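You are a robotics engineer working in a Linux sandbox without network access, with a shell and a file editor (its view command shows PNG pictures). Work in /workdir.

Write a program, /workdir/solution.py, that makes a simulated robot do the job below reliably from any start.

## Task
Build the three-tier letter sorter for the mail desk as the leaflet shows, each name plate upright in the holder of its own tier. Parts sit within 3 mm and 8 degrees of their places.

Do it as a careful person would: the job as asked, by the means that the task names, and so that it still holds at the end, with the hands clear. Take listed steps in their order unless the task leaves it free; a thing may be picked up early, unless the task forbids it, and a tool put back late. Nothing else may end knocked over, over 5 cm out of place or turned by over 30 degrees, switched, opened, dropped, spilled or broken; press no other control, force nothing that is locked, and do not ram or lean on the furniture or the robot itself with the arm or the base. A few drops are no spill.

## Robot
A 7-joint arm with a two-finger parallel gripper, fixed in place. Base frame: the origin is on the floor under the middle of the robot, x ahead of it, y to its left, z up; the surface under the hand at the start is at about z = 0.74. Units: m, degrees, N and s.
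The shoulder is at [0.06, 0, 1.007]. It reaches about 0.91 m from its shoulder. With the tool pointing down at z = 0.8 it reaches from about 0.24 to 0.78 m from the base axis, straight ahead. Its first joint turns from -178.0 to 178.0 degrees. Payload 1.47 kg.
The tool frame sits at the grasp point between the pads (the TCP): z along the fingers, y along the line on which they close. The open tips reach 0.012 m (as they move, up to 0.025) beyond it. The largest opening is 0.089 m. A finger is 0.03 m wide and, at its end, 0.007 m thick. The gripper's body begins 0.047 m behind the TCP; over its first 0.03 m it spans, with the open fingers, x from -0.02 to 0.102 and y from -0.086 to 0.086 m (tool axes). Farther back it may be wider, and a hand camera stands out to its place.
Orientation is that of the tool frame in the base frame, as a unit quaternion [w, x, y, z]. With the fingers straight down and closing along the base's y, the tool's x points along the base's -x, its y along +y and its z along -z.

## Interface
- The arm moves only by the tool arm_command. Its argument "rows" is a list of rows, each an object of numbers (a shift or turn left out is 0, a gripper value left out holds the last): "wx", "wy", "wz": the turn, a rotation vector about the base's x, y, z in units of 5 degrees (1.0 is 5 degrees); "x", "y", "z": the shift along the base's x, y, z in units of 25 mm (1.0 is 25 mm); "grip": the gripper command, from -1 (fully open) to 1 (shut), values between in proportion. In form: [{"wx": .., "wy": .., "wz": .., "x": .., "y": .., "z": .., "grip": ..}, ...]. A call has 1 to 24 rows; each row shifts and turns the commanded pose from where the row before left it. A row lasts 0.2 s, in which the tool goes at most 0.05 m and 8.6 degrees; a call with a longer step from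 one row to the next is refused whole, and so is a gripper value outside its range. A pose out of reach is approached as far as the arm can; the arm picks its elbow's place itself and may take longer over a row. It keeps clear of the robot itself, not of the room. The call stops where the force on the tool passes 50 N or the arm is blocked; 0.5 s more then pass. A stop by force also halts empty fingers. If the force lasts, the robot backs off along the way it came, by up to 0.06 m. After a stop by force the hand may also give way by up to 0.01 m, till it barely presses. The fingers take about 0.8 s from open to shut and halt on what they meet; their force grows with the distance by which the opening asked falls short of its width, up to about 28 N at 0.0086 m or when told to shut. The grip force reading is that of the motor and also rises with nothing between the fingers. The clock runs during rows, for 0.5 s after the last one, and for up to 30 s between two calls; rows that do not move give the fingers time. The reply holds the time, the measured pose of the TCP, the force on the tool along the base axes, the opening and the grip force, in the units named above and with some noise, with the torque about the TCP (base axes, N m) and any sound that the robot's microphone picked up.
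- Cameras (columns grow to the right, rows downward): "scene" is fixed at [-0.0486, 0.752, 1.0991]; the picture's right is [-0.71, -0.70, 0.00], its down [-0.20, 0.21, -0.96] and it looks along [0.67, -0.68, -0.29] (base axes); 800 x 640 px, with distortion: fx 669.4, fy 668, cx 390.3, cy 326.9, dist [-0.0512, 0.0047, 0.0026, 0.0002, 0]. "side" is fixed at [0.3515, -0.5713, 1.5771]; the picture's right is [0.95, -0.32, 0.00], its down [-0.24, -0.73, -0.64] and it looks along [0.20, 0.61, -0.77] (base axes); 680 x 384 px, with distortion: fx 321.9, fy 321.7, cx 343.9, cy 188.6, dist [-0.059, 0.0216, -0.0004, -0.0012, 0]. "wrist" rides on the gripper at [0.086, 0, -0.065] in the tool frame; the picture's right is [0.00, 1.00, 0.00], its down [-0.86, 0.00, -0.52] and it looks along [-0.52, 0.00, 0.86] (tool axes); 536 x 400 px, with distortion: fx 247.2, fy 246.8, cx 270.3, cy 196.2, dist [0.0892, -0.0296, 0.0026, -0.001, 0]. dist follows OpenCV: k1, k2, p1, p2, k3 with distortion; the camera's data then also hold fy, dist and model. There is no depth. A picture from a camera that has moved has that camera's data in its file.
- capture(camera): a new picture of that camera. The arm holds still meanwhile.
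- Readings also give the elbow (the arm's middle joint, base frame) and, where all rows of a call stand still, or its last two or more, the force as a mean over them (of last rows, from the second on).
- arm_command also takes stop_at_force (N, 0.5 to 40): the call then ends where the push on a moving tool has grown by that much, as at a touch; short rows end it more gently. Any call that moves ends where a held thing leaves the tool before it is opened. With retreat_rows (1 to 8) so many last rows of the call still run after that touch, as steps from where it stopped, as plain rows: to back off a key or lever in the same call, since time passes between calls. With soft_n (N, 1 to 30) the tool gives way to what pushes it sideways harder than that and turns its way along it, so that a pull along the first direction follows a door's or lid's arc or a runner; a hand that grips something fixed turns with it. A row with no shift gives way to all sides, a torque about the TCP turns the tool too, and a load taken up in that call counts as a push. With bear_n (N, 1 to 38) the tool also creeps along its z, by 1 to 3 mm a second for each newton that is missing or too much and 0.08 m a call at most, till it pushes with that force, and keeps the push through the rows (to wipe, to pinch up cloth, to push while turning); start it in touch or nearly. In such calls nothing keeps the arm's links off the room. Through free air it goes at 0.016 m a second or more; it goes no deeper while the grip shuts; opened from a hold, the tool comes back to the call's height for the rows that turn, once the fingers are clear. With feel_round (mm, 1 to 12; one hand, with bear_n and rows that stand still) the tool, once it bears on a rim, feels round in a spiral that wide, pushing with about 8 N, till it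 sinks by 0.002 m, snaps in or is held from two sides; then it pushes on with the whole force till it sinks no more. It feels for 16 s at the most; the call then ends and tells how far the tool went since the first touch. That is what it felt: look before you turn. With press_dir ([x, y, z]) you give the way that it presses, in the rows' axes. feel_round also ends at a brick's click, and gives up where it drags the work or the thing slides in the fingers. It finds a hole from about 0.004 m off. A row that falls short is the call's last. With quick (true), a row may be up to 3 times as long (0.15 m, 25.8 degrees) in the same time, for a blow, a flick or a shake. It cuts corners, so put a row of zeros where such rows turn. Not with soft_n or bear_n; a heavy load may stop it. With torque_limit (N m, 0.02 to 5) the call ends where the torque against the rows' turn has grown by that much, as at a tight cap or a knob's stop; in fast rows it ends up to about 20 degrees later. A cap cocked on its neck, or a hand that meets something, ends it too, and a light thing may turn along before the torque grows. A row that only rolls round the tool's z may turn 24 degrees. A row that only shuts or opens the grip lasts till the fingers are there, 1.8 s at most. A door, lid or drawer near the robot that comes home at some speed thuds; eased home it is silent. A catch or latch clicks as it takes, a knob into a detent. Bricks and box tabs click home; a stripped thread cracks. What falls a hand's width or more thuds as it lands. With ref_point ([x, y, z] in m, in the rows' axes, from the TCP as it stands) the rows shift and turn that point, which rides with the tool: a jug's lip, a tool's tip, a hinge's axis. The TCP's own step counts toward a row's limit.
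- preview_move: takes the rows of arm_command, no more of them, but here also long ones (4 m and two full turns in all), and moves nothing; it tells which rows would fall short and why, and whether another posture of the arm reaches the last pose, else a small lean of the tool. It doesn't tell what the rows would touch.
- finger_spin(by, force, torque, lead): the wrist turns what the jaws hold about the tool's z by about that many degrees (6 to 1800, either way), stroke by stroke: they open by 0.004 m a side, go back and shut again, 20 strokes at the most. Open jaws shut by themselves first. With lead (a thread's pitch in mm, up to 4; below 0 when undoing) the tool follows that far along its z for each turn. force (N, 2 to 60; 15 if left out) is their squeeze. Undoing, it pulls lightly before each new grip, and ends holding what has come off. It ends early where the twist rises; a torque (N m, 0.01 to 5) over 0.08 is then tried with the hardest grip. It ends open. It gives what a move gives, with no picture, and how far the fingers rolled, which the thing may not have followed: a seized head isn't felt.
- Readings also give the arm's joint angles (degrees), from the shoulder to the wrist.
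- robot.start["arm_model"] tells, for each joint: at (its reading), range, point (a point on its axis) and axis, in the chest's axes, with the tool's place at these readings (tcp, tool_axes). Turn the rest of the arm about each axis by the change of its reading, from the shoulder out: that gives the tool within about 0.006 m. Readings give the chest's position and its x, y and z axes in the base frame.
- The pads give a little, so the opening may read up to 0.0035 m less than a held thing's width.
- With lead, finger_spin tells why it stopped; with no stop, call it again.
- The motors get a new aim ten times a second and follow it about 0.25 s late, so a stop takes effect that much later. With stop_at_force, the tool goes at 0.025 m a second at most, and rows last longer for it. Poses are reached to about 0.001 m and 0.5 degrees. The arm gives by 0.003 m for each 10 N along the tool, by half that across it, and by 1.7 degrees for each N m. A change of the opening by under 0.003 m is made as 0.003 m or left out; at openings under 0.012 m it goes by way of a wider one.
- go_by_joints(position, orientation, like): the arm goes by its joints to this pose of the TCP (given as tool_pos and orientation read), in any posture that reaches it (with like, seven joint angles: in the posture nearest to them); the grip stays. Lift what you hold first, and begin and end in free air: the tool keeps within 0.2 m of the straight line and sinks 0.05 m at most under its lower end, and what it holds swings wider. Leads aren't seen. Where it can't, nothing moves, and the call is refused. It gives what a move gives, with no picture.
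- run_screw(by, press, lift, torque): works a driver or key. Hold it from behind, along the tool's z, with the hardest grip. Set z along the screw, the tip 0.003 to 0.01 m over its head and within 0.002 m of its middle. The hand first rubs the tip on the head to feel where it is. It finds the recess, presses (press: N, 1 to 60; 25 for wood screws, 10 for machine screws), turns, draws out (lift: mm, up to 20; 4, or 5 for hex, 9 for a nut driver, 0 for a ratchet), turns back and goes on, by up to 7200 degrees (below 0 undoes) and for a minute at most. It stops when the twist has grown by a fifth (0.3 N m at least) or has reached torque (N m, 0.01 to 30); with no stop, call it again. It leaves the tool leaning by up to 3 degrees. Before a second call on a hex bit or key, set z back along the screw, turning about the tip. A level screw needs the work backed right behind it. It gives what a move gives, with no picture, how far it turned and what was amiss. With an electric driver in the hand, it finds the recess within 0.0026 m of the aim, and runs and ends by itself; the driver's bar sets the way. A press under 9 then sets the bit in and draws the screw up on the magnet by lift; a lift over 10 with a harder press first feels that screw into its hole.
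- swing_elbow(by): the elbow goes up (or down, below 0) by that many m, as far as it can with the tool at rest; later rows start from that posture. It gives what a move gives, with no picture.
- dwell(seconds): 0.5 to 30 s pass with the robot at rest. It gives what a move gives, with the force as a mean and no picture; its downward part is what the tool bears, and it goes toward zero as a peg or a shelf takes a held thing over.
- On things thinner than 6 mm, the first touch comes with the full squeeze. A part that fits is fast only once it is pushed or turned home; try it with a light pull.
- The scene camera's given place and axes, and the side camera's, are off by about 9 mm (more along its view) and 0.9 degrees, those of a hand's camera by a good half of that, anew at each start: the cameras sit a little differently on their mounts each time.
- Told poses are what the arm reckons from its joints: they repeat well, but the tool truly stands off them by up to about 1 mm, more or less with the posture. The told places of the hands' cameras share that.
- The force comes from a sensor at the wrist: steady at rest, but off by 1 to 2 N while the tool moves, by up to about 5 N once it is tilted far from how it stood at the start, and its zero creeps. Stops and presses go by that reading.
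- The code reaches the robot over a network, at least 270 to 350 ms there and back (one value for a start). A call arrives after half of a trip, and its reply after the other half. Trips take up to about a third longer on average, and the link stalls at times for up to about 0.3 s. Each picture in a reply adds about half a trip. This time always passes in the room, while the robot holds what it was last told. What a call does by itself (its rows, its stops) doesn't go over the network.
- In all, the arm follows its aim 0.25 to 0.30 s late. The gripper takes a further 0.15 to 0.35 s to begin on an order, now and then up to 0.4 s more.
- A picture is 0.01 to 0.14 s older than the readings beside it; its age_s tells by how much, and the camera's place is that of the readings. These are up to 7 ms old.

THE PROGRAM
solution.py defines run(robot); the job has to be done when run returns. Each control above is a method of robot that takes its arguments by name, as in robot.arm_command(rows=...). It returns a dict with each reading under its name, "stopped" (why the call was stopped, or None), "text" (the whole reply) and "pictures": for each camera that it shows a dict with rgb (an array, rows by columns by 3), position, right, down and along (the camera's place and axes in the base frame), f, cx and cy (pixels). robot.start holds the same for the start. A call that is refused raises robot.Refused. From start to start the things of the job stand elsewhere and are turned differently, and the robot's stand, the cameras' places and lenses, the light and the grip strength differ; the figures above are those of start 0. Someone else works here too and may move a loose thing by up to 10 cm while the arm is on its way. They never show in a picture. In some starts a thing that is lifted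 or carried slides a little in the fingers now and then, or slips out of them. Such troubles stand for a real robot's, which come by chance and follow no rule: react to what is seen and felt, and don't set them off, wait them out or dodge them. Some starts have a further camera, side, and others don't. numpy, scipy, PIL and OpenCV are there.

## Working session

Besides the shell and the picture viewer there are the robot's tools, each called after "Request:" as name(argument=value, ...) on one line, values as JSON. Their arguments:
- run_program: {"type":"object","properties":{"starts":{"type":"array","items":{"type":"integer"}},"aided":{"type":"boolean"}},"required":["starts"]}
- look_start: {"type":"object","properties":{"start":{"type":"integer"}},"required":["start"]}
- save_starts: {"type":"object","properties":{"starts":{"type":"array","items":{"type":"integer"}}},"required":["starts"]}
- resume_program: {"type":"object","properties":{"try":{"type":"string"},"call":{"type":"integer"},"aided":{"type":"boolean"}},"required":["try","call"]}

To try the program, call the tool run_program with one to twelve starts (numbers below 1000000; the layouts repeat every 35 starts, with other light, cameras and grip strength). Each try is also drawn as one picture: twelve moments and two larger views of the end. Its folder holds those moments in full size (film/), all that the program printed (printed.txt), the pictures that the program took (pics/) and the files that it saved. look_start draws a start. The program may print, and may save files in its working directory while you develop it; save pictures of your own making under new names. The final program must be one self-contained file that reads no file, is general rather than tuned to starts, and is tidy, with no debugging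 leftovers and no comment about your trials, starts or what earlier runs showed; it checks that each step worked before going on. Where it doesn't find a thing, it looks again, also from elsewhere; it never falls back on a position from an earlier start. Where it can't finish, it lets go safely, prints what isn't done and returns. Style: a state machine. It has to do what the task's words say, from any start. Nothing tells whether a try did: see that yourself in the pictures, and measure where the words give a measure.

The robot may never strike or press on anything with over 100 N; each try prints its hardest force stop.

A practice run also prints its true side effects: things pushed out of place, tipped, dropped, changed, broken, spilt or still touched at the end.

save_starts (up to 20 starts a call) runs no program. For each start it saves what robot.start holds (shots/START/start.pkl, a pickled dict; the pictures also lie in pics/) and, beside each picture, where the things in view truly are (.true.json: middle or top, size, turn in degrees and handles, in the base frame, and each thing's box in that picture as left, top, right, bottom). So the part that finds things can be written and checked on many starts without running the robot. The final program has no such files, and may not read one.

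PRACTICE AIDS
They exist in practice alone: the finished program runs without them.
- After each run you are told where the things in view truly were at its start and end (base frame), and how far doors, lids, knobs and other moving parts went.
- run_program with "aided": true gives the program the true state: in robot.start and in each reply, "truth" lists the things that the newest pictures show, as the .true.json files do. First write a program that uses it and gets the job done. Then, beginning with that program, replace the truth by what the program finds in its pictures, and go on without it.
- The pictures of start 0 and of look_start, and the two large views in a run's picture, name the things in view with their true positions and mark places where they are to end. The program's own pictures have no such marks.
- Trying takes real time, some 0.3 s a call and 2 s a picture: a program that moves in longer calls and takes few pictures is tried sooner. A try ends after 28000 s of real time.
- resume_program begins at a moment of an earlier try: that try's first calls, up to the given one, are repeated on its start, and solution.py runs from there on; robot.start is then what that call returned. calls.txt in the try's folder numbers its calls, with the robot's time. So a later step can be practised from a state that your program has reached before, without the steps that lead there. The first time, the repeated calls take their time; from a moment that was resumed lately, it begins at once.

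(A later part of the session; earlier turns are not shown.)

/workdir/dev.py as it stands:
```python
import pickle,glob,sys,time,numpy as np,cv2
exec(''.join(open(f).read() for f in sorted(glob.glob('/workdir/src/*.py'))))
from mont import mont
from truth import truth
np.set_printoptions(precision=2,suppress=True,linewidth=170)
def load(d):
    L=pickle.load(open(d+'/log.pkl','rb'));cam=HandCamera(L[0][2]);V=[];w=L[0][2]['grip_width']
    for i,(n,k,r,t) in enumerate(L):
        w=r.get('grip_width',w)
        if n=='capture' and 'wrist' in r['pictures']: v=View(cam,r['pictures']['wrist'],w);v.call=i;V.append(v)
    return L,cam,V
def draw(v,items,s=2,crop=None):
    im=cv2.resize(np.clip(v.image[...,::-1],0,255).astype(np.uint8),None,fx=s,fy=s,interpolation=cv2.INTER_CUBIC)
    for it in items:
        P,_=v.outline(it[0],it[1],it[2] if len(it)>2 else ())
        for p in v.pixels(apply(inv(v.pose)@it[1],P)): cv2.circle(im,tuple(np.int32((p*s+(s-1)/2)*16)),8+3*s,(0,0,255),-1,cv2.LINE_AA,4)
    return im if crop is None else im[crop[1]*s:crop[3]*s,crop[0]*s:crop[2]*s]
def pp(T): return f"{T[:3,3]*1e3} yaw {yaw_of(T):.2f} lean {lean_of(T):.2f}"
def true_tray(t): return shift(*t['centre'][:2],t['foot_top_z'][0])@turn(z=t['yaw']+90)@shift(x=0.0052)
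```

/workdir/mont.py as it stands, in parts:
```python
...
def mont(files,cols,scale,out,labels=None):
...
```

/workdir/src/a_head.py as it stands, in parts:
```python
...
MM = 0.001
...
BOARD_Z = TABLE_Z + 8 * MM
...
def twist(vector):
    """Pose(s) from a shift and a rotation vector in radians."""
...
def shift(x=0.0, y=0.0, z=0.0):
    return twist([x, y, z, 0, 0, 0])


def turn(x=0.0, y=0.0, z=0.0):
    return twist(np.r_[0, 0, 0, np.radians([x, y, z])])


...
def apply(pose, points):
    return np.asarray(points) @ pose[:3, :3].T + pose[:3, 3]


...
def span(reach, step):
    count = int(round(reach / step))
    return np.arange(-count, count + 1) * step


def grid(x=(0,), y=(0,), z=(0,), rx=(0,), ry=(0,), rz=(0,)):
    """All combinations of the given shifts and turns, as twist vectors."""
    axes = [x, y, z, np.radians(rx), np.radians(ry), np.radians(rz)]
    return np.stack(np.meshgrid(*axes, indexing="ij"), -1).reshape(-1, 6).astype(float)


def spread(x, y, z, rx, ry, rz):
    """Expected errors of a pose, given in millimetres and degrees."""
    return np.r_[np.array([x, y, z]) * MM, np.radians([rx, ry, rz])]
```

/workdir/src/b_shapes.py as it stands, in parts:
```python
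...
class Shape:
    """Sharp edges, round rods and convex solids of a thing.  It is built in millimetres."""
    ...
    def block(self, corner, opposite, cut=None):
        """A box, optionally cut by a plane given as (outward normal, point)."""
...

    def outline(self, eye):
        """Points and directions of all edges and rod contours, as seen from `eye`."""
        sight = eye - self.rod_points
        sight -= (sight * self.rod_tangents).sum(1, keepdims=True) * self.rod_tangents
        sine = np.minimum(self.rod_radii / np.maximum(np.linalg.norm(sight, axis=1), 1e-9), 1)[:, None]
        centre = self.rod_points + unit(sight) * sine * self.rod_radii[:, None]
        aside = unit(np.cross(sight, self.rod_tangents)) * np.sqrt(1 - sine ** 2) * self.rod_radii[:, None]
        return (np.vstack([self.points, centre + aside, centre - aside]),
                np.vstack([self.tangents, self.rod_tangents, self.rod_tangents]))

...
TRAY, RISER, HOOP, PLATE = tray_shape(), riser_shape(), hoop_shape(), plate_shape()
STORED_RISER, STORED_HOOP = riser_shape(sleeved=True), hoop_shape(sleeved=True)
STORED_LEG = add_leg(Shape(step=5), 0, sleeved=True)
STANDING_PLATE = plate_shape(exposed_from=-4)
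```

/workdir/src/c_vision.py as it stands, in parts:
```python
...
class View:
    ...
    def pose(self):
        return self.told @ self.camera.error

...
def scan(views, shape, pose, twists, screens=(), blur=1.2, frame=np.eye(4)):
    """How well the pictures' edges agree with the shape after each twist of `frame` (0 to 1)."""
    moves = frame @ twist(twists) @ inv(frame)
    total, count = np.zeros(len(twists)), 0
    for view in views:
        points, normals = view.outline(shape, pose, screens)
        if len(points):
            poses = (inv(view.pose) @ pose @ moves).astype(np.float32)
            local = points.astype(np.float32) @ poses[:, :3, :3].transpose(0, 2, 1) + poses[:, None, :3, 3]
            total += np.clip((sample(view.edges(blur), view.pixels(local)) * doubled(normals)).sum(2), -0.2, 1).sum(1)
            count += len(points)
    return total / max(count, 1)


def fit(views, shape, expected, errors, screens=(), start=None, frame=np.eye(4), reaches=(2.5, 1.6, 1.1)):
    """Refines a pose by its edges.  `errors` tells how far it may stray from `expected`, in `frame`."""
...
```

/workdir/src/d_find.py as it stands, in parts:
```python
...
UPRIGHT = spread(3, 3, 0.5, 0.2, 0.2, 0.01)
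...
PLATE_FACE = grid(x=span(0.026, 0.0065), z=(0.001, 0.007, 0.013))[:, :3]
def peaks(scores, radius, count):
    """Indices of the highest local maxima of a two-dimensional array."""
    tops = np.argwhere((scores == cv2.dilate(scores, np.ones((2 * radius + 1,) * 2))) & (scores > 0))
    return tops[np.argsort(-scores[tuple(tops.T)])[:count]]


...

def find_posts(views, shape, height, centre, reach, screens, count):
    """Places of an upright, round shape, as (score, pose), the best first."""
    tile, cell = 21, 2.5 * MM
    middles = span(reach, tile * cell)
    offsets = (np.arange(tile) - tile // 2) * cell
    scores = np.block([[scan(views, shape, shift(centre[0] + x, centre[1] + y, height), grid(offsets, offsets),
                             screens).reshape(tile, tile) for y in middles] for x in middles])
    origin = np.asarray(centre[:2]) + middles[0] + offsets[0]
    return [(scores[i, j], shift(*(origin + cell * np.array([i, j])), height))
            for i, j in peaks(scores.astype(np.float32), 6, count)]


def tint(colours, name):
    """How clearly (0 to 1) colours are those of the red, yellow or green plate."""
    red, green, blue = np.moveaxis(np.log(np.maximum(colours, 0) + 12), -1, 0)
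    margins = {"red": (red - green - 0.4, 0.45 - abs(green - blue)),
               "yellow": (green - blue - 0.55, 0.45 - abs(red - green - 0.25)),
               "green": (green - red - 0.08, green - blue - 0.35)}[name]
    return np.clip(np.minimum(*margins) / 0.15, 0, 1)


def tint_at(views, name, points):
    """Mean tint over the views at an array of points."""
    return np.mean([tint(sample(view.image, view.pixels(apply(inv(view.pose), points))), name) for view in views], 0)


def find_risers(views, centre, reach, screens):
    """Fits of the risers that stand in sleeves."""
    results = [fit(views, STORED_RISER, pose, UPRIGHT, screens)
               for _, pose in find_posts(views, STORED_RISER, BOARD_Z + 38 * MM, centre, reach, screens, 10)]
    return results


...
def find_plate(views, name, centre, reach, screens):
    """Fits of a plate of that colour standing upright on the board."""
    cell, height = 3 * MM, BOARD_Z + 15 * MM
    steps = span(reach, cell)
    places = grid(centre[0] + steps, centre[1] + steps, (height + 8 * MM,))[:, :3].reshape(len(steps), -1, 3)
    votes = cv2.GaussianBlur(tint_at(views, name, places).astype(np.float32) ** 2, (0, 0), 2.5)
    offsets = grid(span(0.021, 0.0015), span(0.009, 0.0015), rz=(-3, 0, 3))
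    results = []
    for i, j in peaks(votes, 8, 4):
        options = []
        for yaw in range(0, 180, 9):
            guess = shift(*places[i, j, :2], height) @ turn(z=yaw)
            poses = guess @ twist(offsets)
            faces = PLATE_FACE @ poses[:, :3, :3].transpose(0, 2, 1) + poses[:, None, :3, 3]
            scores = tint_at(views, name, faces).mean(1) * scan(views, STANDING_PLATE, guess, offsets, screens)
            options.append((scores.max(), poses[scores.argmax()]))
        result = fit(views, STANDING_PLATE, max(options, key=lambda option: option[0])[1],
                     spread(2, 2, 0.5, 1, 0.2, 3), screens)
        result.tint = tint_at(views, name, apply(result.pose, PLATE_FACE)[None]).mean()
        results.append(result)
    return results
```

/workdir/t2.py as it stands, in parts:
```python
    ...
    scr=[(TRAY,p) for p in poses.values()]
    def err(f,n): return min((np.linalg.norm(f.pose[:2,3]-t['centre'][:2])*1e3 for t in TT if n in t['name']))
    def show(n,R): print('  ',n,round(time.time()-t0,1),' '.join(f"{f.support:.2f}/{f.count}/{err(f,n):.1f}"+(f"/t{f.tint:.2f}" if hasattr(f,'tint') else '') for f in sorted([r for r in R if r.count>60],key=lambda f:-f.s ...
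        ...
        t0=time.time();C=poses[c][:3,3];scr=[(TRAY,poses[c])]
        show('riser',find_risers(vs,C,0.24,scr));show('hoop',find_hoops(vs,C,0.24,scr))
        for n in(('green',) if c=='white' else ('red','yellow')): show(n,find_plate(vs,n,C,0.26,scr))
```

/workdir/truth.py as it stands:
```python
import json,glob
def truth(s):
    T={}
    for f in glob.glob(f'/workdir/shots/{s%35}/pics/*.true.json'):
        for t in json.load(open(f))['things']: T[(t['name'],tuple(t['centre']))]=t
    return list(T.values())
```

View /workdir/start0/pics/000_scene.png

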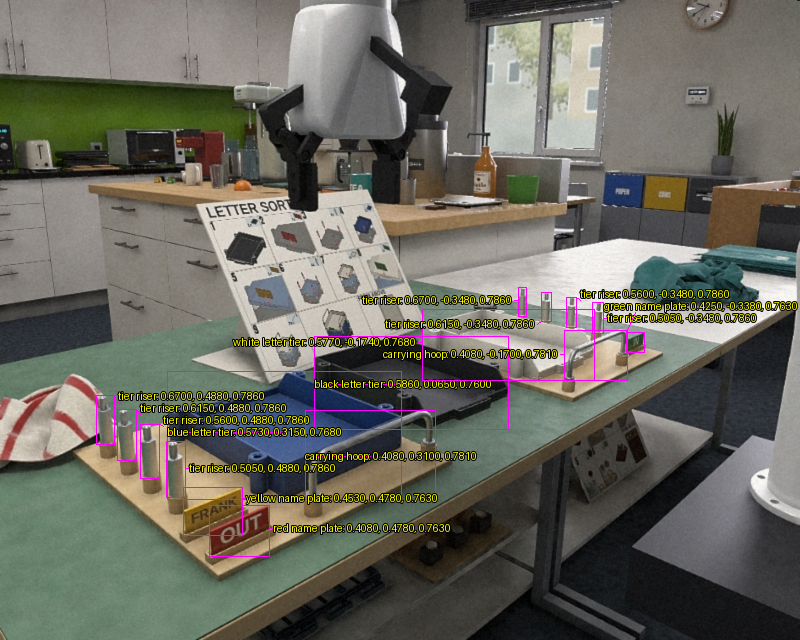

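```bash
cd /workdir; cat solution.py | tail -60; cat mont.py; python t2.py 0 4 11 13 19
```

```text
                aims[-1][:3, 3] = position
        if opening is not None:
            rows[0]["grip"] = self._grip_value(opening)
        options = {"stop_at_force": touch} if touch else {}
        for first in range(0, len(rows), 24):
            self.reply = self.robot.arm_command(rows=rows[first:first + 24], **options)
            self.aim = aims[min(first + 24, len(rows))]
            if self.reply["stopped"] or np.linalg.norm(self.aim[:3, 3] - self.pose[:3, 3]) > 6 * MM:
                self.aim = self.pose
                return False
        return True

    def grip(self, opening):
        self.reply = self.robot.arm_command(rows=[{"grip": self._grip_value(opening)}])

    @staticmethod
    def _grip_value(opening):
        return float(np.clip(1 - 2 * opening / FULL_OPENING, -1, 1))

    def raise_elbow(self):
        """Brings a drifted elbow back over the arm, where reach and wrist range are largest."""
        if abs(self.reply["joint angles"][2]) > 25:
            self.reply = self.robot.swing_elbow(by=0.2)
            self.aim = self.pose


def run(robot):
    a=Arm(robot)
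    def go(p,yaw,pitch):
        T=hand_pose(p,yaw,pitch); t0,t1=wrist_turn(a.aim),wrist_turn(T)
        m=(a.aim[:3,3]+T[:3,3])/2; m[2]=max(a.aim[2,3],T[2,3])
        ok=a.move((hand_pose(m,bearing(m)+(t0+t1)/2,pitch),0.048),(T,0.048)); print(ok,a.reply['t'],a.reply['joint angles'],np.round(untwist(inv(a.aim)@a.pose)*1e3,1))
    def see(P,d,yaw,pitch):
        T=hand_pose((0,0,0),yaw,pitch)@a.camera.mount
        go(np.array(P)-T[:3,3]-d*T[:3,2],yaw,pitch); a.look()
    tr={t['name'].split()[0]:np.array(t['centre']) for t in robot.start['truth'] if 'letter' in t['name']}
    go((0.52,0.3,1.07),20,12);a.raise_elbow();print(a.reply['t'],a.reply['joint angles']);a.look()
    go((0.52,-0.17,1.07),-10,12);a.look()
    for n,s in (('white',-1),('blue',1)):
        P=tr[n]+[-0.03,0.05*s,0]
        for d in (-60,60): see(P,0.3,bearing(P)+d*s*-1,12)
    see(tr['blue']+[0,-0.05,0],0.17,bearing(tr['blue'])+100,0)
    see(tr['blue']+[0,-0.05,0],0.17,bearing(tr['blue'])-80,0)


import pickle as _pk, time as _tm
class _Logged:
    def __init__(s, robot):
        s._r = robot; s.start = robot.start; s.Refused = robot.Refused; s.log = [('start', {}, robot.start, 0)]; s.t0=_tm.time()
    def __getattr__(s, name):
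        def call(**k):
            r = getattr(s._r, name)(**k); s.log.append((name, k, r, _tm.time()-s.t0)); return r
        return call
_run = run
def run(robot):
    r = _Logged(robot)
    try:
        _run(r)
    finally:
        _pk.dump(r.log, open('log.pkl', 'wb'))
import cv2,numpy as np,sys
def mont(files,cols,scale,out,labels=None):
    ims=[]
    for i,f in enumerate(files):
        im=cv2.imread(f) if isinstance(f,str) else f
        im=cv2.resize(im,None,fx=scale,fy=scale,interpolation=cv2.INTER_AREA if scale<1 else cv2.INTER_CUBIC)
        if labels: cv2.putText(im,str(labels[i]),(5,20),0,0.6,(0,255,255),2)
        ims.append(im)
    h=max(i.shape[0] for i in ims);w=max(i.shape[1] for i in ims)
    ims=[np.pad(i,((0,h-i.shape[0]),(0,w-i.shape[1]),(0,0))) for i in ims]
    while len(ims)%cols: ims.append(np.zeros_like(ims[0]))
    cv2.imwrite(out,np.vstack([np.hstack(ims[i:i+cols]) for i in range(0,len(ims),cols)]))
if __name__=='__main__':
    mont(sys.argv[4:],int(sys.argv[1]),float(sys.argv[2]),sys.argv[3],[f.split('/')[-1] for f in sys.argv[4:]])
   he [ 2.18 -0.85 -5.07  0.45 -0.14 -0.32] 0.87   he [ 2.51 -1.37 -4.87  0.37 -0.15 -0.3 ] 0.81   he [ 2.03 -1.42 -4.93  0.39 -0.08 -0.33] 0.750 he [ 2.38 -1.44 -4.98  0.39 -0.13 -0.35] 3.4513051509857178
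   {'blue': array([-0.69, -0.17, -0.1 ]), 'black': array([-1.31,  0.01, -0.24]), 'white': array([-1.43, -0.05, -0.05])}
   riser 0.6 0.49/88/259.1
   hoop 1.1 0.71/289/1.5 0.56/150/166.3 0.41/172/199.5 0.40/314/251.8 0.39/188/341.7
   green 1.5 0.73/107/1.6/t0.70 0.73/107/1.6/t0.70
   riser 0.6 0.77/220/1.2 0.76/224/1.1 0.75/221/1.1 0.73/220/1.1 0.47/65/337.5
   hoop 1.1 0.72/268/1.6 0.48/182/187.6 0.47/322/251.7 0.47/336/328.9 0.44/249/222.0
   red 1.8 0.51/63/387.4/t0.47 0.45/63/368.6/t0.35 0.45/112/317.9/t0.63 0.41/81/343.7/t0.59
   yellow 2.0 0.83/107/1.4/t0.82
   he [ 1.92  6.03 -0.01  0.22 -0.08 -0.06] 0.88   he [ 1.48  5.73 -0.06  0.14 -0.02 -0.23] 0.86   he [ 1.66  5.72 -0.03  0.18 -0.05 -0.24] 0.84 he [ 1.55  5.82 -0.13  0.19 -0.04 -0.24] 3.399575710296631
   {'blue': array([ 0.07,  1.45, -0.45]), 'white': array([ 1.58,  1.14, -0.11]), 'black': array([ 0.73,  1.38, -0.12])}
   riser 0.5 0.76/225/3.1 0.75/220/2.1 0.74/224/2.4
   hoop 1.1 0.77/218/1.6 0.57/166/238.5 0.54/159/237.5 0.47/311/43.5 0.47/343/255.0
   green 1.5 0.76/108/2.5/t0.51 0.76/108/2.5/t0.51
   riser 0.5 0.80/222/1.7 0.79/220/2.0 0.75/221/1.1 0.49/128/111.8
   hoop 1.0 0.51/161/248.5 0.48/303/330.9 0.47/82/378.6 0.47/205/384.6 0.46/120/386.7
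   red 1.7 0.43/61/348.7/t0.73 0.43/112/341.3/t0.66
   yellow 1.9 0.88/108/1.2/t0.96
   he [-3.12  4.05  8.73 -0.09  0.59 -0.48] 0.82   he [-2.67  3.77  8.57 -0.17  0.48 -0.03] 0.81   he [-2.76  3.77  8.18 -0.2   0.49  0.01] 0.7511 he [-2.24  3.93  7.88 -0.18  0.41 -0.05] 3.439417600631714
   {'black': array([0.68, 0.18, 1.39]), 'blue': array([0.85, 0.08, 0.71]), 'white': array([1.41, 0.53, 0.87])}
   riser 0.6 0.75/223/0.9 0.75/221/0.9 0.74/197/1.2 0.73/220/1.4 0.17/100/225.0
   hoop 1.1 0.68/340/1.1 0.54/215/165.6 0.52/245/169.9 0.43/125/320.6 0.38/310/254.2
   green 1.5 0.76/112/0.6/t0.66 0.75/112/0.6/t0.66
   riser 0.5 0.77/223/1.3 0.74/206/1.0 0.73/220/1.3 0.46/89/114.2
   hoop 1.0 0.50/197/385.1 0.44/265/331.7 0.43/324/254.5 0.41/256/338.9 0.39/101/395.2
   red 1.7 0.81/108/0.7/t0.61 0.51/87/345.3/t0.40 0.40/112/318.8/t0.69
   yellow 1.9 0.86/112/1.1/t0.96
   he [ 0.93 -5.06 -5.8   0.29 -0.08  0.34] 0.86   he [ 0.23 -6.1  -5.77  0.25  0.02 -0.16] 0.85   he [ 0.33 -5.73 -5.82  0.3   0.02 -0.1 ] 0.7813 he [ 0.15 -5.82 -6.    0.28  0.05 -0.06] 3.2496652603149414
   {'blue': array([0.92, 0.57, 0.16]), 'black': array([ 1.36,  0.49, -0.62]), 'white': array([ 1.75, -0.86,  0.13])}
   riser 0.5 0.76/225/1.6 0.49/76/261.8 0.12/87/395.8
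   hoop 1.0 0.69/365/1.7 0.52/229/167.5 0.50/258/26.0 0.48/333/254.4 0.41/158/190.0
   green 1.4 0.72/108/1.8/t0.72 0.72/108/1.8/t0.72
   riser 0.6 0.81/219/1.2 0.80/220/1.3 0.78/181/1.0
   hoop 1.1 0.77/285/0.7 0.52/167/223.5 0.50/235/384.0 0.49/264/331.9 0.46/256/339.1
   red 1.9 0.86/96/0.6/t0.60 0.50/85/356.3/t0.52 0.46/67/351.0/t0.69 0.46/112/324.7/t0.61
   yellow 2.1 0.87/92/1.2/t0.84
   he [0.56 0.01 4.06 0.02 0.02 0.04] 0.89   he [ 2.19 -0.94  3.71 -0.   -0.13  0.6 ] 0.87   he [ 1.38 -0.54  3.75  0.06 -0.01  0.5 ] 0.7919 he [ 1.58 -0.77  3.42  0.01 -0.06  0.52] 3.210655689239502
   {'blue': array([ 1.24, -0.59,  0.29]), 'white': array([ 1.31, -0.54,  0.75]), 'black': array([ 1.05,  0.15, -0.73])}
   riser 0.5 0.76/220/1.5 0.75/221/1.2 0.75/220/1.7 0.73/201/1.5
   hoop 1.0 0.79/245/1.0 0.56/271/29.5 0.48/320/254.1 0.46/182/203.4 0.41/206/289.7
   green 1.4 0.74/107/1.1/t0.75 0.74/107/1.1/t0.75
   riser 0.5 0.81/212/1.6 0.81/222/1.8 0.77/224/1.7 0.48/88/248.3
   hoop 1.0 0.77/279/1.4 0.53/74/430.6 0.51/103/368.5 0.51/101/362.2 0.50/111/344.4
   red 1.7 0.49/69/394.6/t0.65 0.47/112/345.6/t0.55 0.45/112/323.5/t0.60
   yellow 1.9 0.87/107/1.6/t0.90
```

```bash
cd /workdir; python - <<'E'
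from dev import *
import json
for s in range(35):
    T=truth(s); b=[t for t in T if 'black' in t['name']][0]; l=[t for t in T if 'leaf' in t['name'].lower() or 'sheet' in t['name'] or 'instr' in t['name']]
    if s==0: print(sorted({t['name'] for t in T})); print(l)
    B=true_tray(b)
    print(s,pp(B), [(np.round((np.array(t['centre'])-B[:3,3])*1e3),t.get('size'),t.get('yaw')) for t in l][:1])
E
```

```text
['black letter tier', 'blue letter tier', 'carrying hoop', 'green name plate', 'red name plate', 'tier riser', 'white letter tier', 'yellow name plate']
[]
0 [591.2   64.82 740.  ] yaw -2.00 lean 0.00 []
1 [425.2  20.  740. ] yaw 0.00 lean 0.00 []
2 [479.19 168.27 740.  ] yaw 3.00 lean 0.00 []
3 [523.2  57.  740. ] yaw 0.00 lean 0.00 []
4 [507.2   4.  740. ] yaw 0.00 lean 0.00 []
5 [505.19   8.73 740.  ] yaw -3.00 lean 0.00 []
6 [475.2 120.  740. ] yaw 0.00 lean 0.00 []
7 [488.2   75.18 740.  ] yaw 2.00 lean 0.00 []
8 [477.16   9.63 740.  ] yaw 7.00 lean 0.00 []
9 [475.2 120.  740. ] yaw 0.00 lean 0.00 []
10 [449.2  -22.09 740.  ] yaw -1.00 lean 0.00 []
11 [502.15 161.72 740.  ] yaw 8.00 lean 0.00 []
12 [487.2   14.82 740.  ] yaw -2.00 lean 0.00 []
13 [345.81 176.73 740.  ] yaw -177.00 lean 0.00 []
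14 [444.2   60.82 740.  ] yaw -2.00 lean 0.00 []
15 [502.19 177.36 740.  ] yaw 4.00 lean 0.00 []
16 [477.2   67.18 740.  ] yaw 2.00 lean 0.00 []
17 [472.18  65.45 740.  ] yaw 5.00 lean 0.00 []
18 [553.2   15.91 740.  ] yaw -1.00 lean 0.00 []
19 [448.15 -27.28 740.  ] yaw 8.00 lean 0.00 []
20 [383.2  120.09 740.  ] yaw 1.00 lean 0.00 []
21 [529.2   70.82 740.  ] yaw -2.00 lean 0.00 []
22 [525.2  70.  740. ] yaw 0.00 lean 0.00 []
23 [530.2   61.18 740.  ] yaw 2.00 lean 0.00 []
24 [444.19 121.73 740.  ] yaw -3.00 lean 0.00 []
25 [473.82  67.45 740.  ] yaw 175.00 lean 0.00 []
26 [456.2  127.91 740.  ] yaw -1.00 lean 0.00 []
27 [492.17 121.54 740.  ] yaw 6.00 lean 0.00 []
28 [423.2   21.91 740.  ] yaw -1.00 lean 0.00 []
29 [569.2   5.  740. ] yaw 0.00 lean 0.00 []
30 [501.2   26.82 740.  ] yaw -2.00 lean 0.00 []
31 [477.19  70.73 740.  ] yaw -3.00 lean 0.00 []
32 [535.2   14.18 740.  ] yaw 2.00 lean 0.00 []
33 [500.81 116.73 740.  ] yaw -177.00 lean 0.00 []
34 [442.2   74.18 740.  ] yaw 2.00 lean 0.00 []
```

```bash
cd /workdir; python - <<'E'
import re
p='src/b_shapes.py';s=open(p).read()
s=s.replace('''    def outline(self, eye):''','''    def joined(self, other, pose):
        """A new shape: this one together with another that stands at `pose`."""
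        both, axes = Shape(self.step), pose[:3, :3].T
        for name in ("points", "rod_points", "hull"):
            setattr(both, name, np.vstack([getattr(self, name), apply(pose, getattr(other, name))]))
        for name in ("tangents", "rod_tangents"):
            setattr(both, name, np.vstack([getattr(self, name), getattr(other, name) @ axes]))
        both.rod_radii = np.r_[self.rod_radii, other.rod_radii]
        normals = other.solids[..., :3] @ axes
        both.solids = np.concatenate([self.solids, np.dstack([normals, other.solids[..., 3] + normals @ pose[:3, 3]])])
        return both

    def outline(self, eye):''')
open(p,'w').write(s)
p='src/c_vision.py';s=open(p).read()
s=s.replace('''    return total / max(count, 1)


def fit(''','''    return total / max(count, 0.4 * len(views) * (len(shape.points) + 2 * len(shape.rod_points)))


def fit(''')
open(p,'w').write(s)
p='src/d_find.py';s=open(p).read()
s=s.replace("screens, 10)]","screens, 14)]").replace("peaks(votes, 8, 4)","peaks(votes, 8, 12)")
open(p,'w').write(s)
E
sed -i 's/0\.24,scr/0.27,scr/g; s/0\.26,scr/0.28,scr/' t2.py; python t2.py 0 4 11 13 19 | grep -v "he \|{"
```

```text
   riser 0.7 0.75/220/1.0 0.74/191/1.5 0.73/224/1.2 0.72/223/1.6 0.47/90/194.2
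   hoop 1.3 0.71/289/1.5 0.45/267/35.1 0.44/314/150.6 0.41/172/199.5 0.40/314/251.8
   green 1.7 0.73/107/1.6/t0.70 0.73/107/1.6/t0.70
   riser 0.6 0.77/220/1.2 0.76/224/1.1 0.75/221/1.1 0.73/220/1.1 0.48/147/79.7
   hoop 1.2 0.72/268/1.6 0.50/191/19.8 0.48/182/187.6 0.47/322/251.7 0.47/336/328.9
   red 2.3 0.79/107/1.5/t0.60 0.79/107/1.5/t0.59 0.51/63/387.4/t0.47 0.45/63/368.6/t0.35 0.45/112/341.8/t0.61
   yellow 2.6 0.83/107/1.4/t0.82
   riser 0.7 0.76/225/3.1 0.75/220/3.1 0.75/220/2.1 0.74/224/2.4 0.49/220/133.9
   hoop 1.2 0.77/218/1.6 0.47/311/43.5 0.47/343/255.0 0.47/279/231.5 0.47/216/192.0
   green 1.7 0.76/108/2.5/t0.51 0.76/108/2.5/t0.51
   riser 0.6 0.80/222/1.7 0.79/220/2.0 0.78/192/1.6 0.75/221/1.1 0.49/128/111.8
   hoop 1.2 0.48/303/330.9 0.47/339/114.2 0.47/82/378.6 0.46/334/303.4 0.46/120/386.7
   red 2.2 0.85/112/0.5/t0.53 0.44/112/318.1/t0.75 0.43/112/341.3/t0.66
   yellow 2.5 0.88/108/1.2/t0.96
   riser 0.6 0.75/223/0.9 0.75/221/0.9 0.74/197/1.2 0.73/220/1.4 0.47/224/135.4
   hoop 1.1 0.68/340/1.1 0.52/245/169.9 0.41/342/116.5 0.38/341/88.1 0.38/310/254.2
   green 1.5 0.76/112/0.6/t0.66 0.75/112/0.6/t0.66
   riser 0.6 0.77/223/1.3 0.74/206/1.0 0.73/220/1.3 0.73/220/1.3 0.46/89/114.2
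   hoop 1.1 0.44/265/331.7 0.43/324/254.5 0.41/256/338.9 0.38/347/313.5 0.35/327/263.4
   red 1.9 0.81/108/0.7/t0.61 0.51/87/345.3/t0.40 0.40/112/318.8/t0.69
   yellow 2.1 0.86/112/1.1/t0.96
   riser 0.7 0.76/192/2.1 0.76/225/1.6 0.75/222/2.0 0.71/221/2.0 0.47/224/132.5
   hoop 1.2 0.69/365/1.7 0.51/304/21.0 0.50/258/26.0 0.48/333/254.4 0.39/249/64.8
   green 1.6 0.72/108/1.8/t0.72 0.72/108/1.8/t0.72
   riser 0.7 0.81/219/1.2 0.80/220/1.3 0.78/181/1.0 0.78/222/1.2 0.53/162/80.5
   hoop 1.3 0.77/285/0.7 0.49/264/331.9 0.46/256/339.1 0.45/343/303.5 0.45/328/254.4
   red 2.3 0.87/96/0.6/t0.60 0.86/96/0.6/t0.60 0.50/85/356.3/t0.52 0.46/112/324.7/t0.61 0.40/69/350.0/t0.69
   yellow 2.5 0.87/92/1.2/t0.84
   riser 0.6 0.76/220/1.5 0.75/221/1.2 0.75/220/1.7 0.73/201/1.5 0.56/146/78.9
   hoop 1.1 0.79/245/1.0 0.56/271/29.5 0.48/320/254.1 0.46/182/203.4 0.42/219/33.9
   green 1.5 0.74/107/1.1/t0.75 0.74/107/1.1/t0.75
   riser 0.6 0.81/220/1.7 0.81/212/1.6 0.81/222/1.8 0.77/224/1.7 0.48/105/236.9
   hoop 1.1 0.77/279/1.4 0.47/340/113.6 0.45/337/304.8 0.44/116/355.5 0.44/319/266.4
   red 2.5 0.71/107/1.0/t0.54 0.70/107/1.0/t0.54 0.49/69/394.6/t0.65 0.47/112/345.6/t0.55 0.45/112/323.5/t0.60
   yellow 2.7 0.87/107/1.6/t0.90
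```

```bash
cd /workdir; python - <<'E'
from dev import *
ims=[]
for s in (4,11):
    L,cam,V=load(f'runs/007_start{s}');TT=truth(s)
    H=[t for t in TT if 'hoop' in t['name'] and t['centre'][1]>0.1][0]
    P=shift(*H['centre'][:2],0.75)@turn(z=H['yaw']);print(H)
    for v in V[4:6]: ims.append(draw(v,[],1))
mont(ims,2,1.3,'v/a.png')
E
```

```text
{'name': 'carrying hoop', 'centre': [0.308, 0.26, 0.781], 'size': [0.015, 0.185, 0.063], 'yaw': 0.0, 'tilt': 0, 'foot_top_z': [0.75, 0.813], 'box': [168, 282, 211, 341]}
{'name': 'carrying hoop', 'centre': [0.358, 0.41, 0.781], 'size': [0.015, 0.185, 0.063], 'yaw': 0.0, 'tilt': 0, 'foot_top_z': [0.75, 0.813], 'box': [330, 392, 449, 497]}
```

View /workdir/v/a.png

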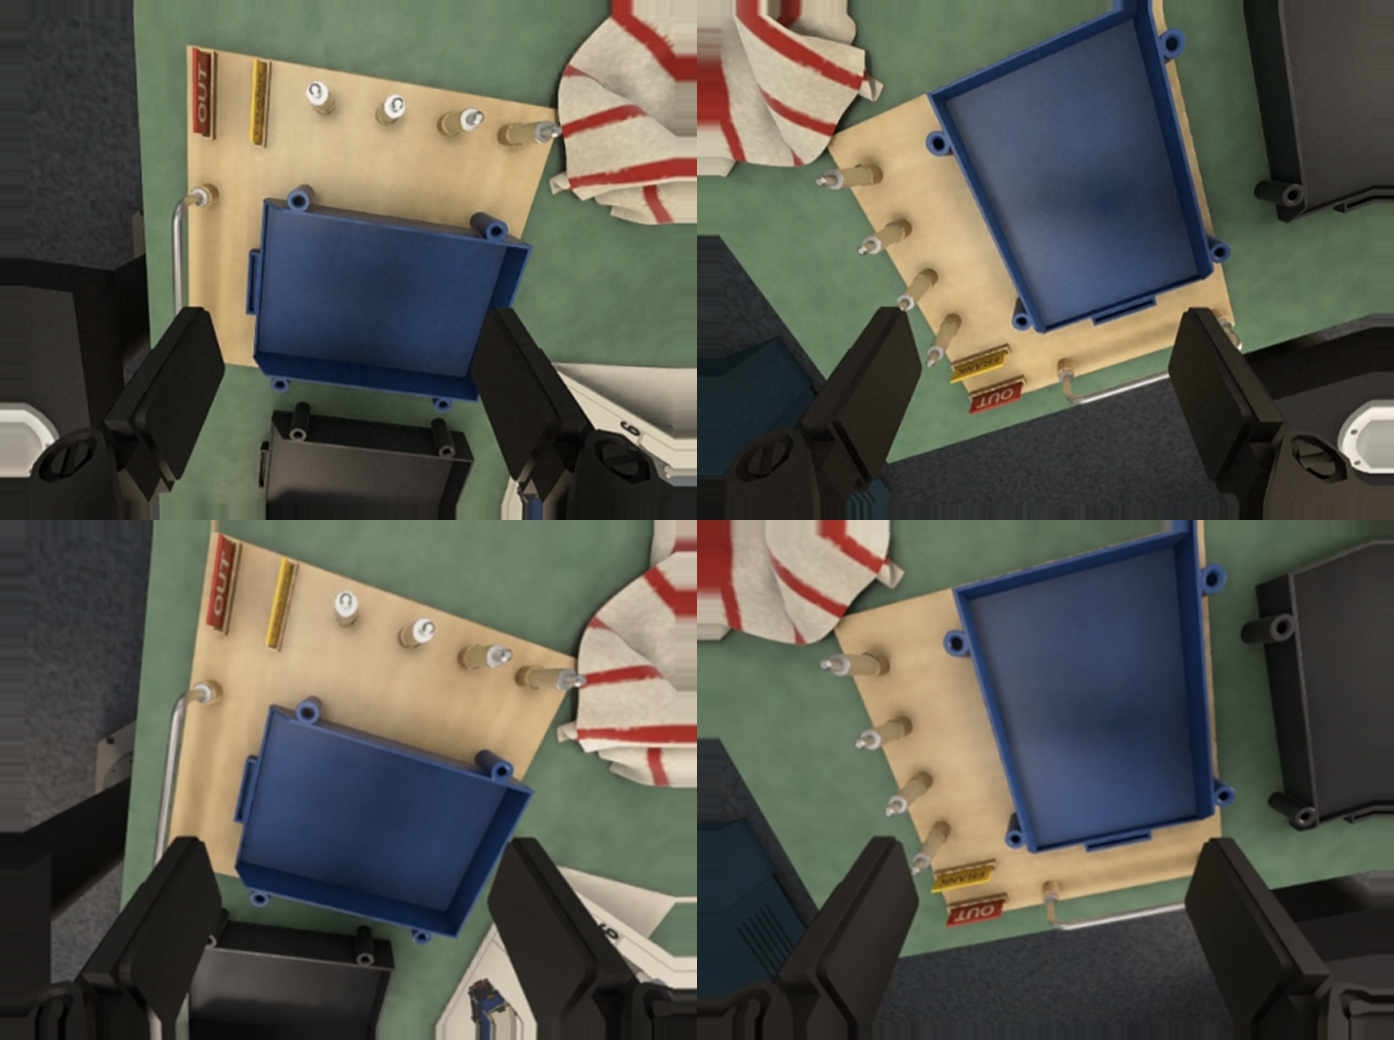

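```bash
cd /workdir; python - <<'E'
p='src/d_find.py';s=open(p).read()
i=s.index('def find_posts')
j=s.index('def tint(')
k=s.index('def find_risers')
new_posts='''def find_posts(views, shape, height, centre, reach, screens, count):
    """Likely places of an upright, round shape, the best first."""
    tile, cell = 21, 2.5 * MM
    middles = span(reach, tile * cell)
    offsets = (np.arange(tile) - tile // 2) * cell
    scores = np.block([[scan(views, shape, shift(centre[0] + x, centre[1] + y, height), grid(offsets, offsets),
                             screens).reshape(tile, tile) for y in middles] for x in middles])
    origin = np.asarray(centre[:2]) + middles[0] + offsets[0]
    return [shift(*(origin + cell * index), height) for index in peaks(scores.astype(np.float32), 6, count)]


'''
rest='''def distinct(fits, least_count):
    """The poses of the convincing fits, one for each place, the best first."""
    poses = []
    for result in sorted(fits, key=lambda result: -result.support):
        if (result.support > 0.63 and result.count > least_count
                and all(np.linalg.norm(result.pose[:3, 3] - pose[:3, 3]) > 0.03 for pose in poses)):
            poses.append(result.pose)
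    return poses


def find_risers(views, centre, reach, screens):
    """Poses of the risers that stand in sleeves."""
    places = find_posts(views, STORED_RISER, BOARD_Z + 38 * MM, centre, reach, screens, 14)
    return distinct([fit(views, STORED_RISER, pose, UPRIGHT, screens) for pose in places], 90)


def find_hoops(views, centre, reach, screens):
    """Poses of the hoops that stand in sleeves; one visible leg is enough."""
    results = []
    for leg in find_posts(views, STORED_LEG, BOARD_Z + 2 * MM, centre, reach, screens, 16):
        swings, options = grid(rz=span(9, 1)), []
        for yaw in range(0, 360, 18):
            guess = leg @ turn(z=yaw) @ shift(x=0.085)
            scores = scan(views, STORED_HOOP, guess, swings, screens, frame=shift(x=-0.085))
            options.append((scores.max(), leg @ turn(z=yaw) @ twist(swings[scores.argmax()]) @ shift(x=0.085)))
        results.append(fit(views, STORED_HOOP, max(options, key=lambda option: option[0])[1],
                           spread(3, 3, 0.5, 0.5, 0.1, 2), screens))
    return distinct(results, 150)


def find_plates(views, centre, reach, screens, colour):
    """Poses of the plates of that colour that stand upright on a board."""
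    cell, height = 3 * MM, BOARD_Z + 15 * MM
    steps = span(reach, cell)
    places = grid(centre[0] + steps, centre[1] + steps, (height + 8 * MM,))[:, :3].reshape(len(steps), -1, 3)
    votes = cv2.GaussianBlur(tint_at(views, colour, places).astype(np.float32) ** 2, (0, 0), 2.5)
    offsets = grid(span(0.021, 0.0015), span(0.009, 0.0015), rz=(-3, 0, 3))
    results = []
    for i, j in peaks(votes, 8, 12):
        options = []
        for yaw in range(0, 180, 9):
            guess = shift(*places[i, j, :2], height) @ turn(z=yaw)
            poses = guess @ twist(offsets)
            faces = PLATE_FACE @ poses[:, :3, :3].transpose(0, 2, 1) + poses[:, None, :3, 3]
            scores = tint_at(views, colour, faces).mean(1) * scan(views, STANDING_PLATE, guess, offsets, screens)
            options.append((scores.max(), poses[scores.argmax()]))
        result = fit(views, STANDING_PLATE, max(options, key=lambda option: option[0])[1],
                     spread(2, 2, 0.5, 1, 0.2, 3), screens)
        if tint_at(views, colour, apply(result.pose, PLATE_FACE)[None]).mean() > 0.3:
            results.append(result)
    return distinct(results, 70)


'''
open(p,'w').write(s[:i]+new_posts+s[j:k]+rest)
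s=open('t2.py').read()
s=s[:s.index('    def err(')]+'''    def err(f,n): return min((np.linalg.norm(f[:2,3]-t['centre'][:2])*1e3 for t in TT if n in t['name']))
    def show(n,R): print('  ',n,round(time.time()-t0,1),' '.join(f"{err(f,n):.1f}" for f in R),end=' |')
    for c,vs in(('white',V[2:4]),('blue',V[4:6])):
        t0=time.time();C=poses[c][:3,3];scr=[(TRAY,poses[c])]
        show('riser',find_risers(vs,C,0.27,scr));show('hoop',find_hoops(vs,C,0.27,scr))
        for n in('green','red','yellow'): show(n,find_plates(vs,C,0.28,scr,n))
        print()
'''
open('t2.py','w').write(s)
E
python t2.py 0 4 11 13 19 | grep -v "he \|{"; python - <<'E'
import pickle
L=pickle.load(open('/workdir/runs/007_start4/log.pkl','rb'))
print(L[0][2].keys()); print(L[0][2]['arm_model']); print({k:v for k,v in L[1][2].items() if k not in('pictures','truth')})
E
```

```text
   riser 0.7 1.0 1.5 1.2 1.6 |   hoop 2.2 1.5 |   green 2.6 1.6 |   red 2.6  |   yellow 2.8  |
   riser 0.6 1.2 1.1 1.1 1.1 |   hoop 2.1 1.6 |   green 2.1  |   red 3.4 1.5 |   yellow 3.6 1.4 |
   riser 0.7 3.1 3.1 2.1 2.4 |   hoop 2.1 1.8 |   green 2.5 2.5 |   red 2.5  |   yellow 3.0  |
   riser 0.6 1.7 2.0 1.6 1.1 |   hoop 2.0 0.8 |   green 2.3  |   red 3.2 0.5 |   yellow 3.4 1.2 |
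   riser 0.6 0.9 0.9 1.2 1.4 |   hoop 1.9 1.1 |   green 2.3 0.6 |   red 2.3  |   yellow 2.5  |
   riser 0.6 1.3 1.0 1.3 1.3 |   hoop 1.9 2.6 |   green 2.1  |   red 2.9 0.7 |   yellow 3.1 1.1 |
   riser 0.6 2.1 1.6 2.0 2.0 |   hoop 2.0 1.7 |   green 2.4 1.8 |   red 2.4  |   yellow 2.8  |
   riser 0.6 1.2 1.3 1.0 1.2 |   hoop 2.0 0.7 |   green 2.0  |   red 2.9 0.6 |   yellow 3.1 1.2 |
   riser 0.6 1.5 1.2 1.7 1.5 |   hoop 2.1 1.0 |   green 2.5 1.1 |   red 2.5  |   yellow 2.7  |
   riser 0.6 1.7 1.6 1.8 1.7 |   hoop 2.0 1.4 |   green 2.0  |   red 3.3 1.0 |   yellow 3.6 1.6 |
dict_keys(['stopped', 'text', 't', 'tool_pos', 'orientation', 'ft_force', 'wrist_torque', 'grip_width', 'gripper_force', 'joint angles', 'elbow', 'chest position', 'chest axes', 'truth', 'pictures', 'arm_model'])
{'at': [91.21, -41.41, -59.61, 115.92, -34.79, 88.27, -139.77], 'range': [[-175.0, 175.0], [-116.0, 118.0], [-175.0, 175.0], [-3.0, 181.0], [-175.0, 175.0], [-95.0, 178.0], [-175.0, 175.0]], 'point': [[0.06, 0.0, 0.0], [0.06, 0.0, 0.0], [0.0641, -0.1938, 0.2197], [0.1089, -0.1729, 0.2373], [0.4, 0.0159, 0.2917], [0.4, 0.0159, 0.2917], [0.4582, 0.0653, 0.195]], 'axis': [[0.0, 0.0, 1.0], [-0.9998, -0.0211, 0.0], [0.0139, -0.6613, 0.75], [-0.5194, 0.6362, 0.5706], [0.7624, 0.6466, -0.0269], [-0.6468, 0.7627, 0.0003], [0.0023, 0.0023, -1.0]], 'slides': [False, False, False, False, False, False, False], 'tcp': [0.4585, 0.0656, 0.0452], 'tool_axes': [[-1.0, -0.0012, -0.0023], [-0.0013, 1.0, 0.0023], [0.0023, 0.0023, -1.0]]}
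{'stopped': None, 'text': "t: 5.5\ntool_pos: [0.5212, 0.2992, 1.0699]\norientation: [-0.018, 0.98, 0.173, 0.101]\nft_force: [0.0, -0.5, -0.4]\nwrist_torque: [0.07, 0.0, 0.01]\ngrip_width: 0.0888\ngripper_force: 0.1\njoint angles: [90.2, 8.3, -60.3, 98.1, 5.5, 66.2, 9.2]\nelbow: [0.1048, 0.068, 1.2931]\njoints allow a turn about the tool's z of: [200.0, -180.0]\nchest position: [0.0, -0.0001, 1.007]\nchest axes: [[1.0, 0.0, 0.0], [0.0, 1.0, 0.0], [0.0, 0.0, 1.0]]", 't': 5.5, 'tool_pos': [0.5212, 0.2992, 1.0699], 'orientation': [-0.018, 0.98, 0.173, 0.101], 'ft_force': [0.0, -0.5, -0.4], 'wrist_torque': [0.07, 0.0, 0.01], 'grip_width': 0.0888, 'gripper_force': 0.1, 'joint angles': [90.2, 8.3, -60.3, 98.1, 5.5, 66.2, 9.2], 'elbow': [0.1048, 0.068, 1.2931], "joints allow a turn about the tool's z of": [200.0, -180.0], 'chest position': [0.0, -0.0001, 1.007], 'chest axes': [[1.0, 0.0, 0.0], [0.0, 1.0, 0.0], [0.0, 0.0, 1.0]]}
```

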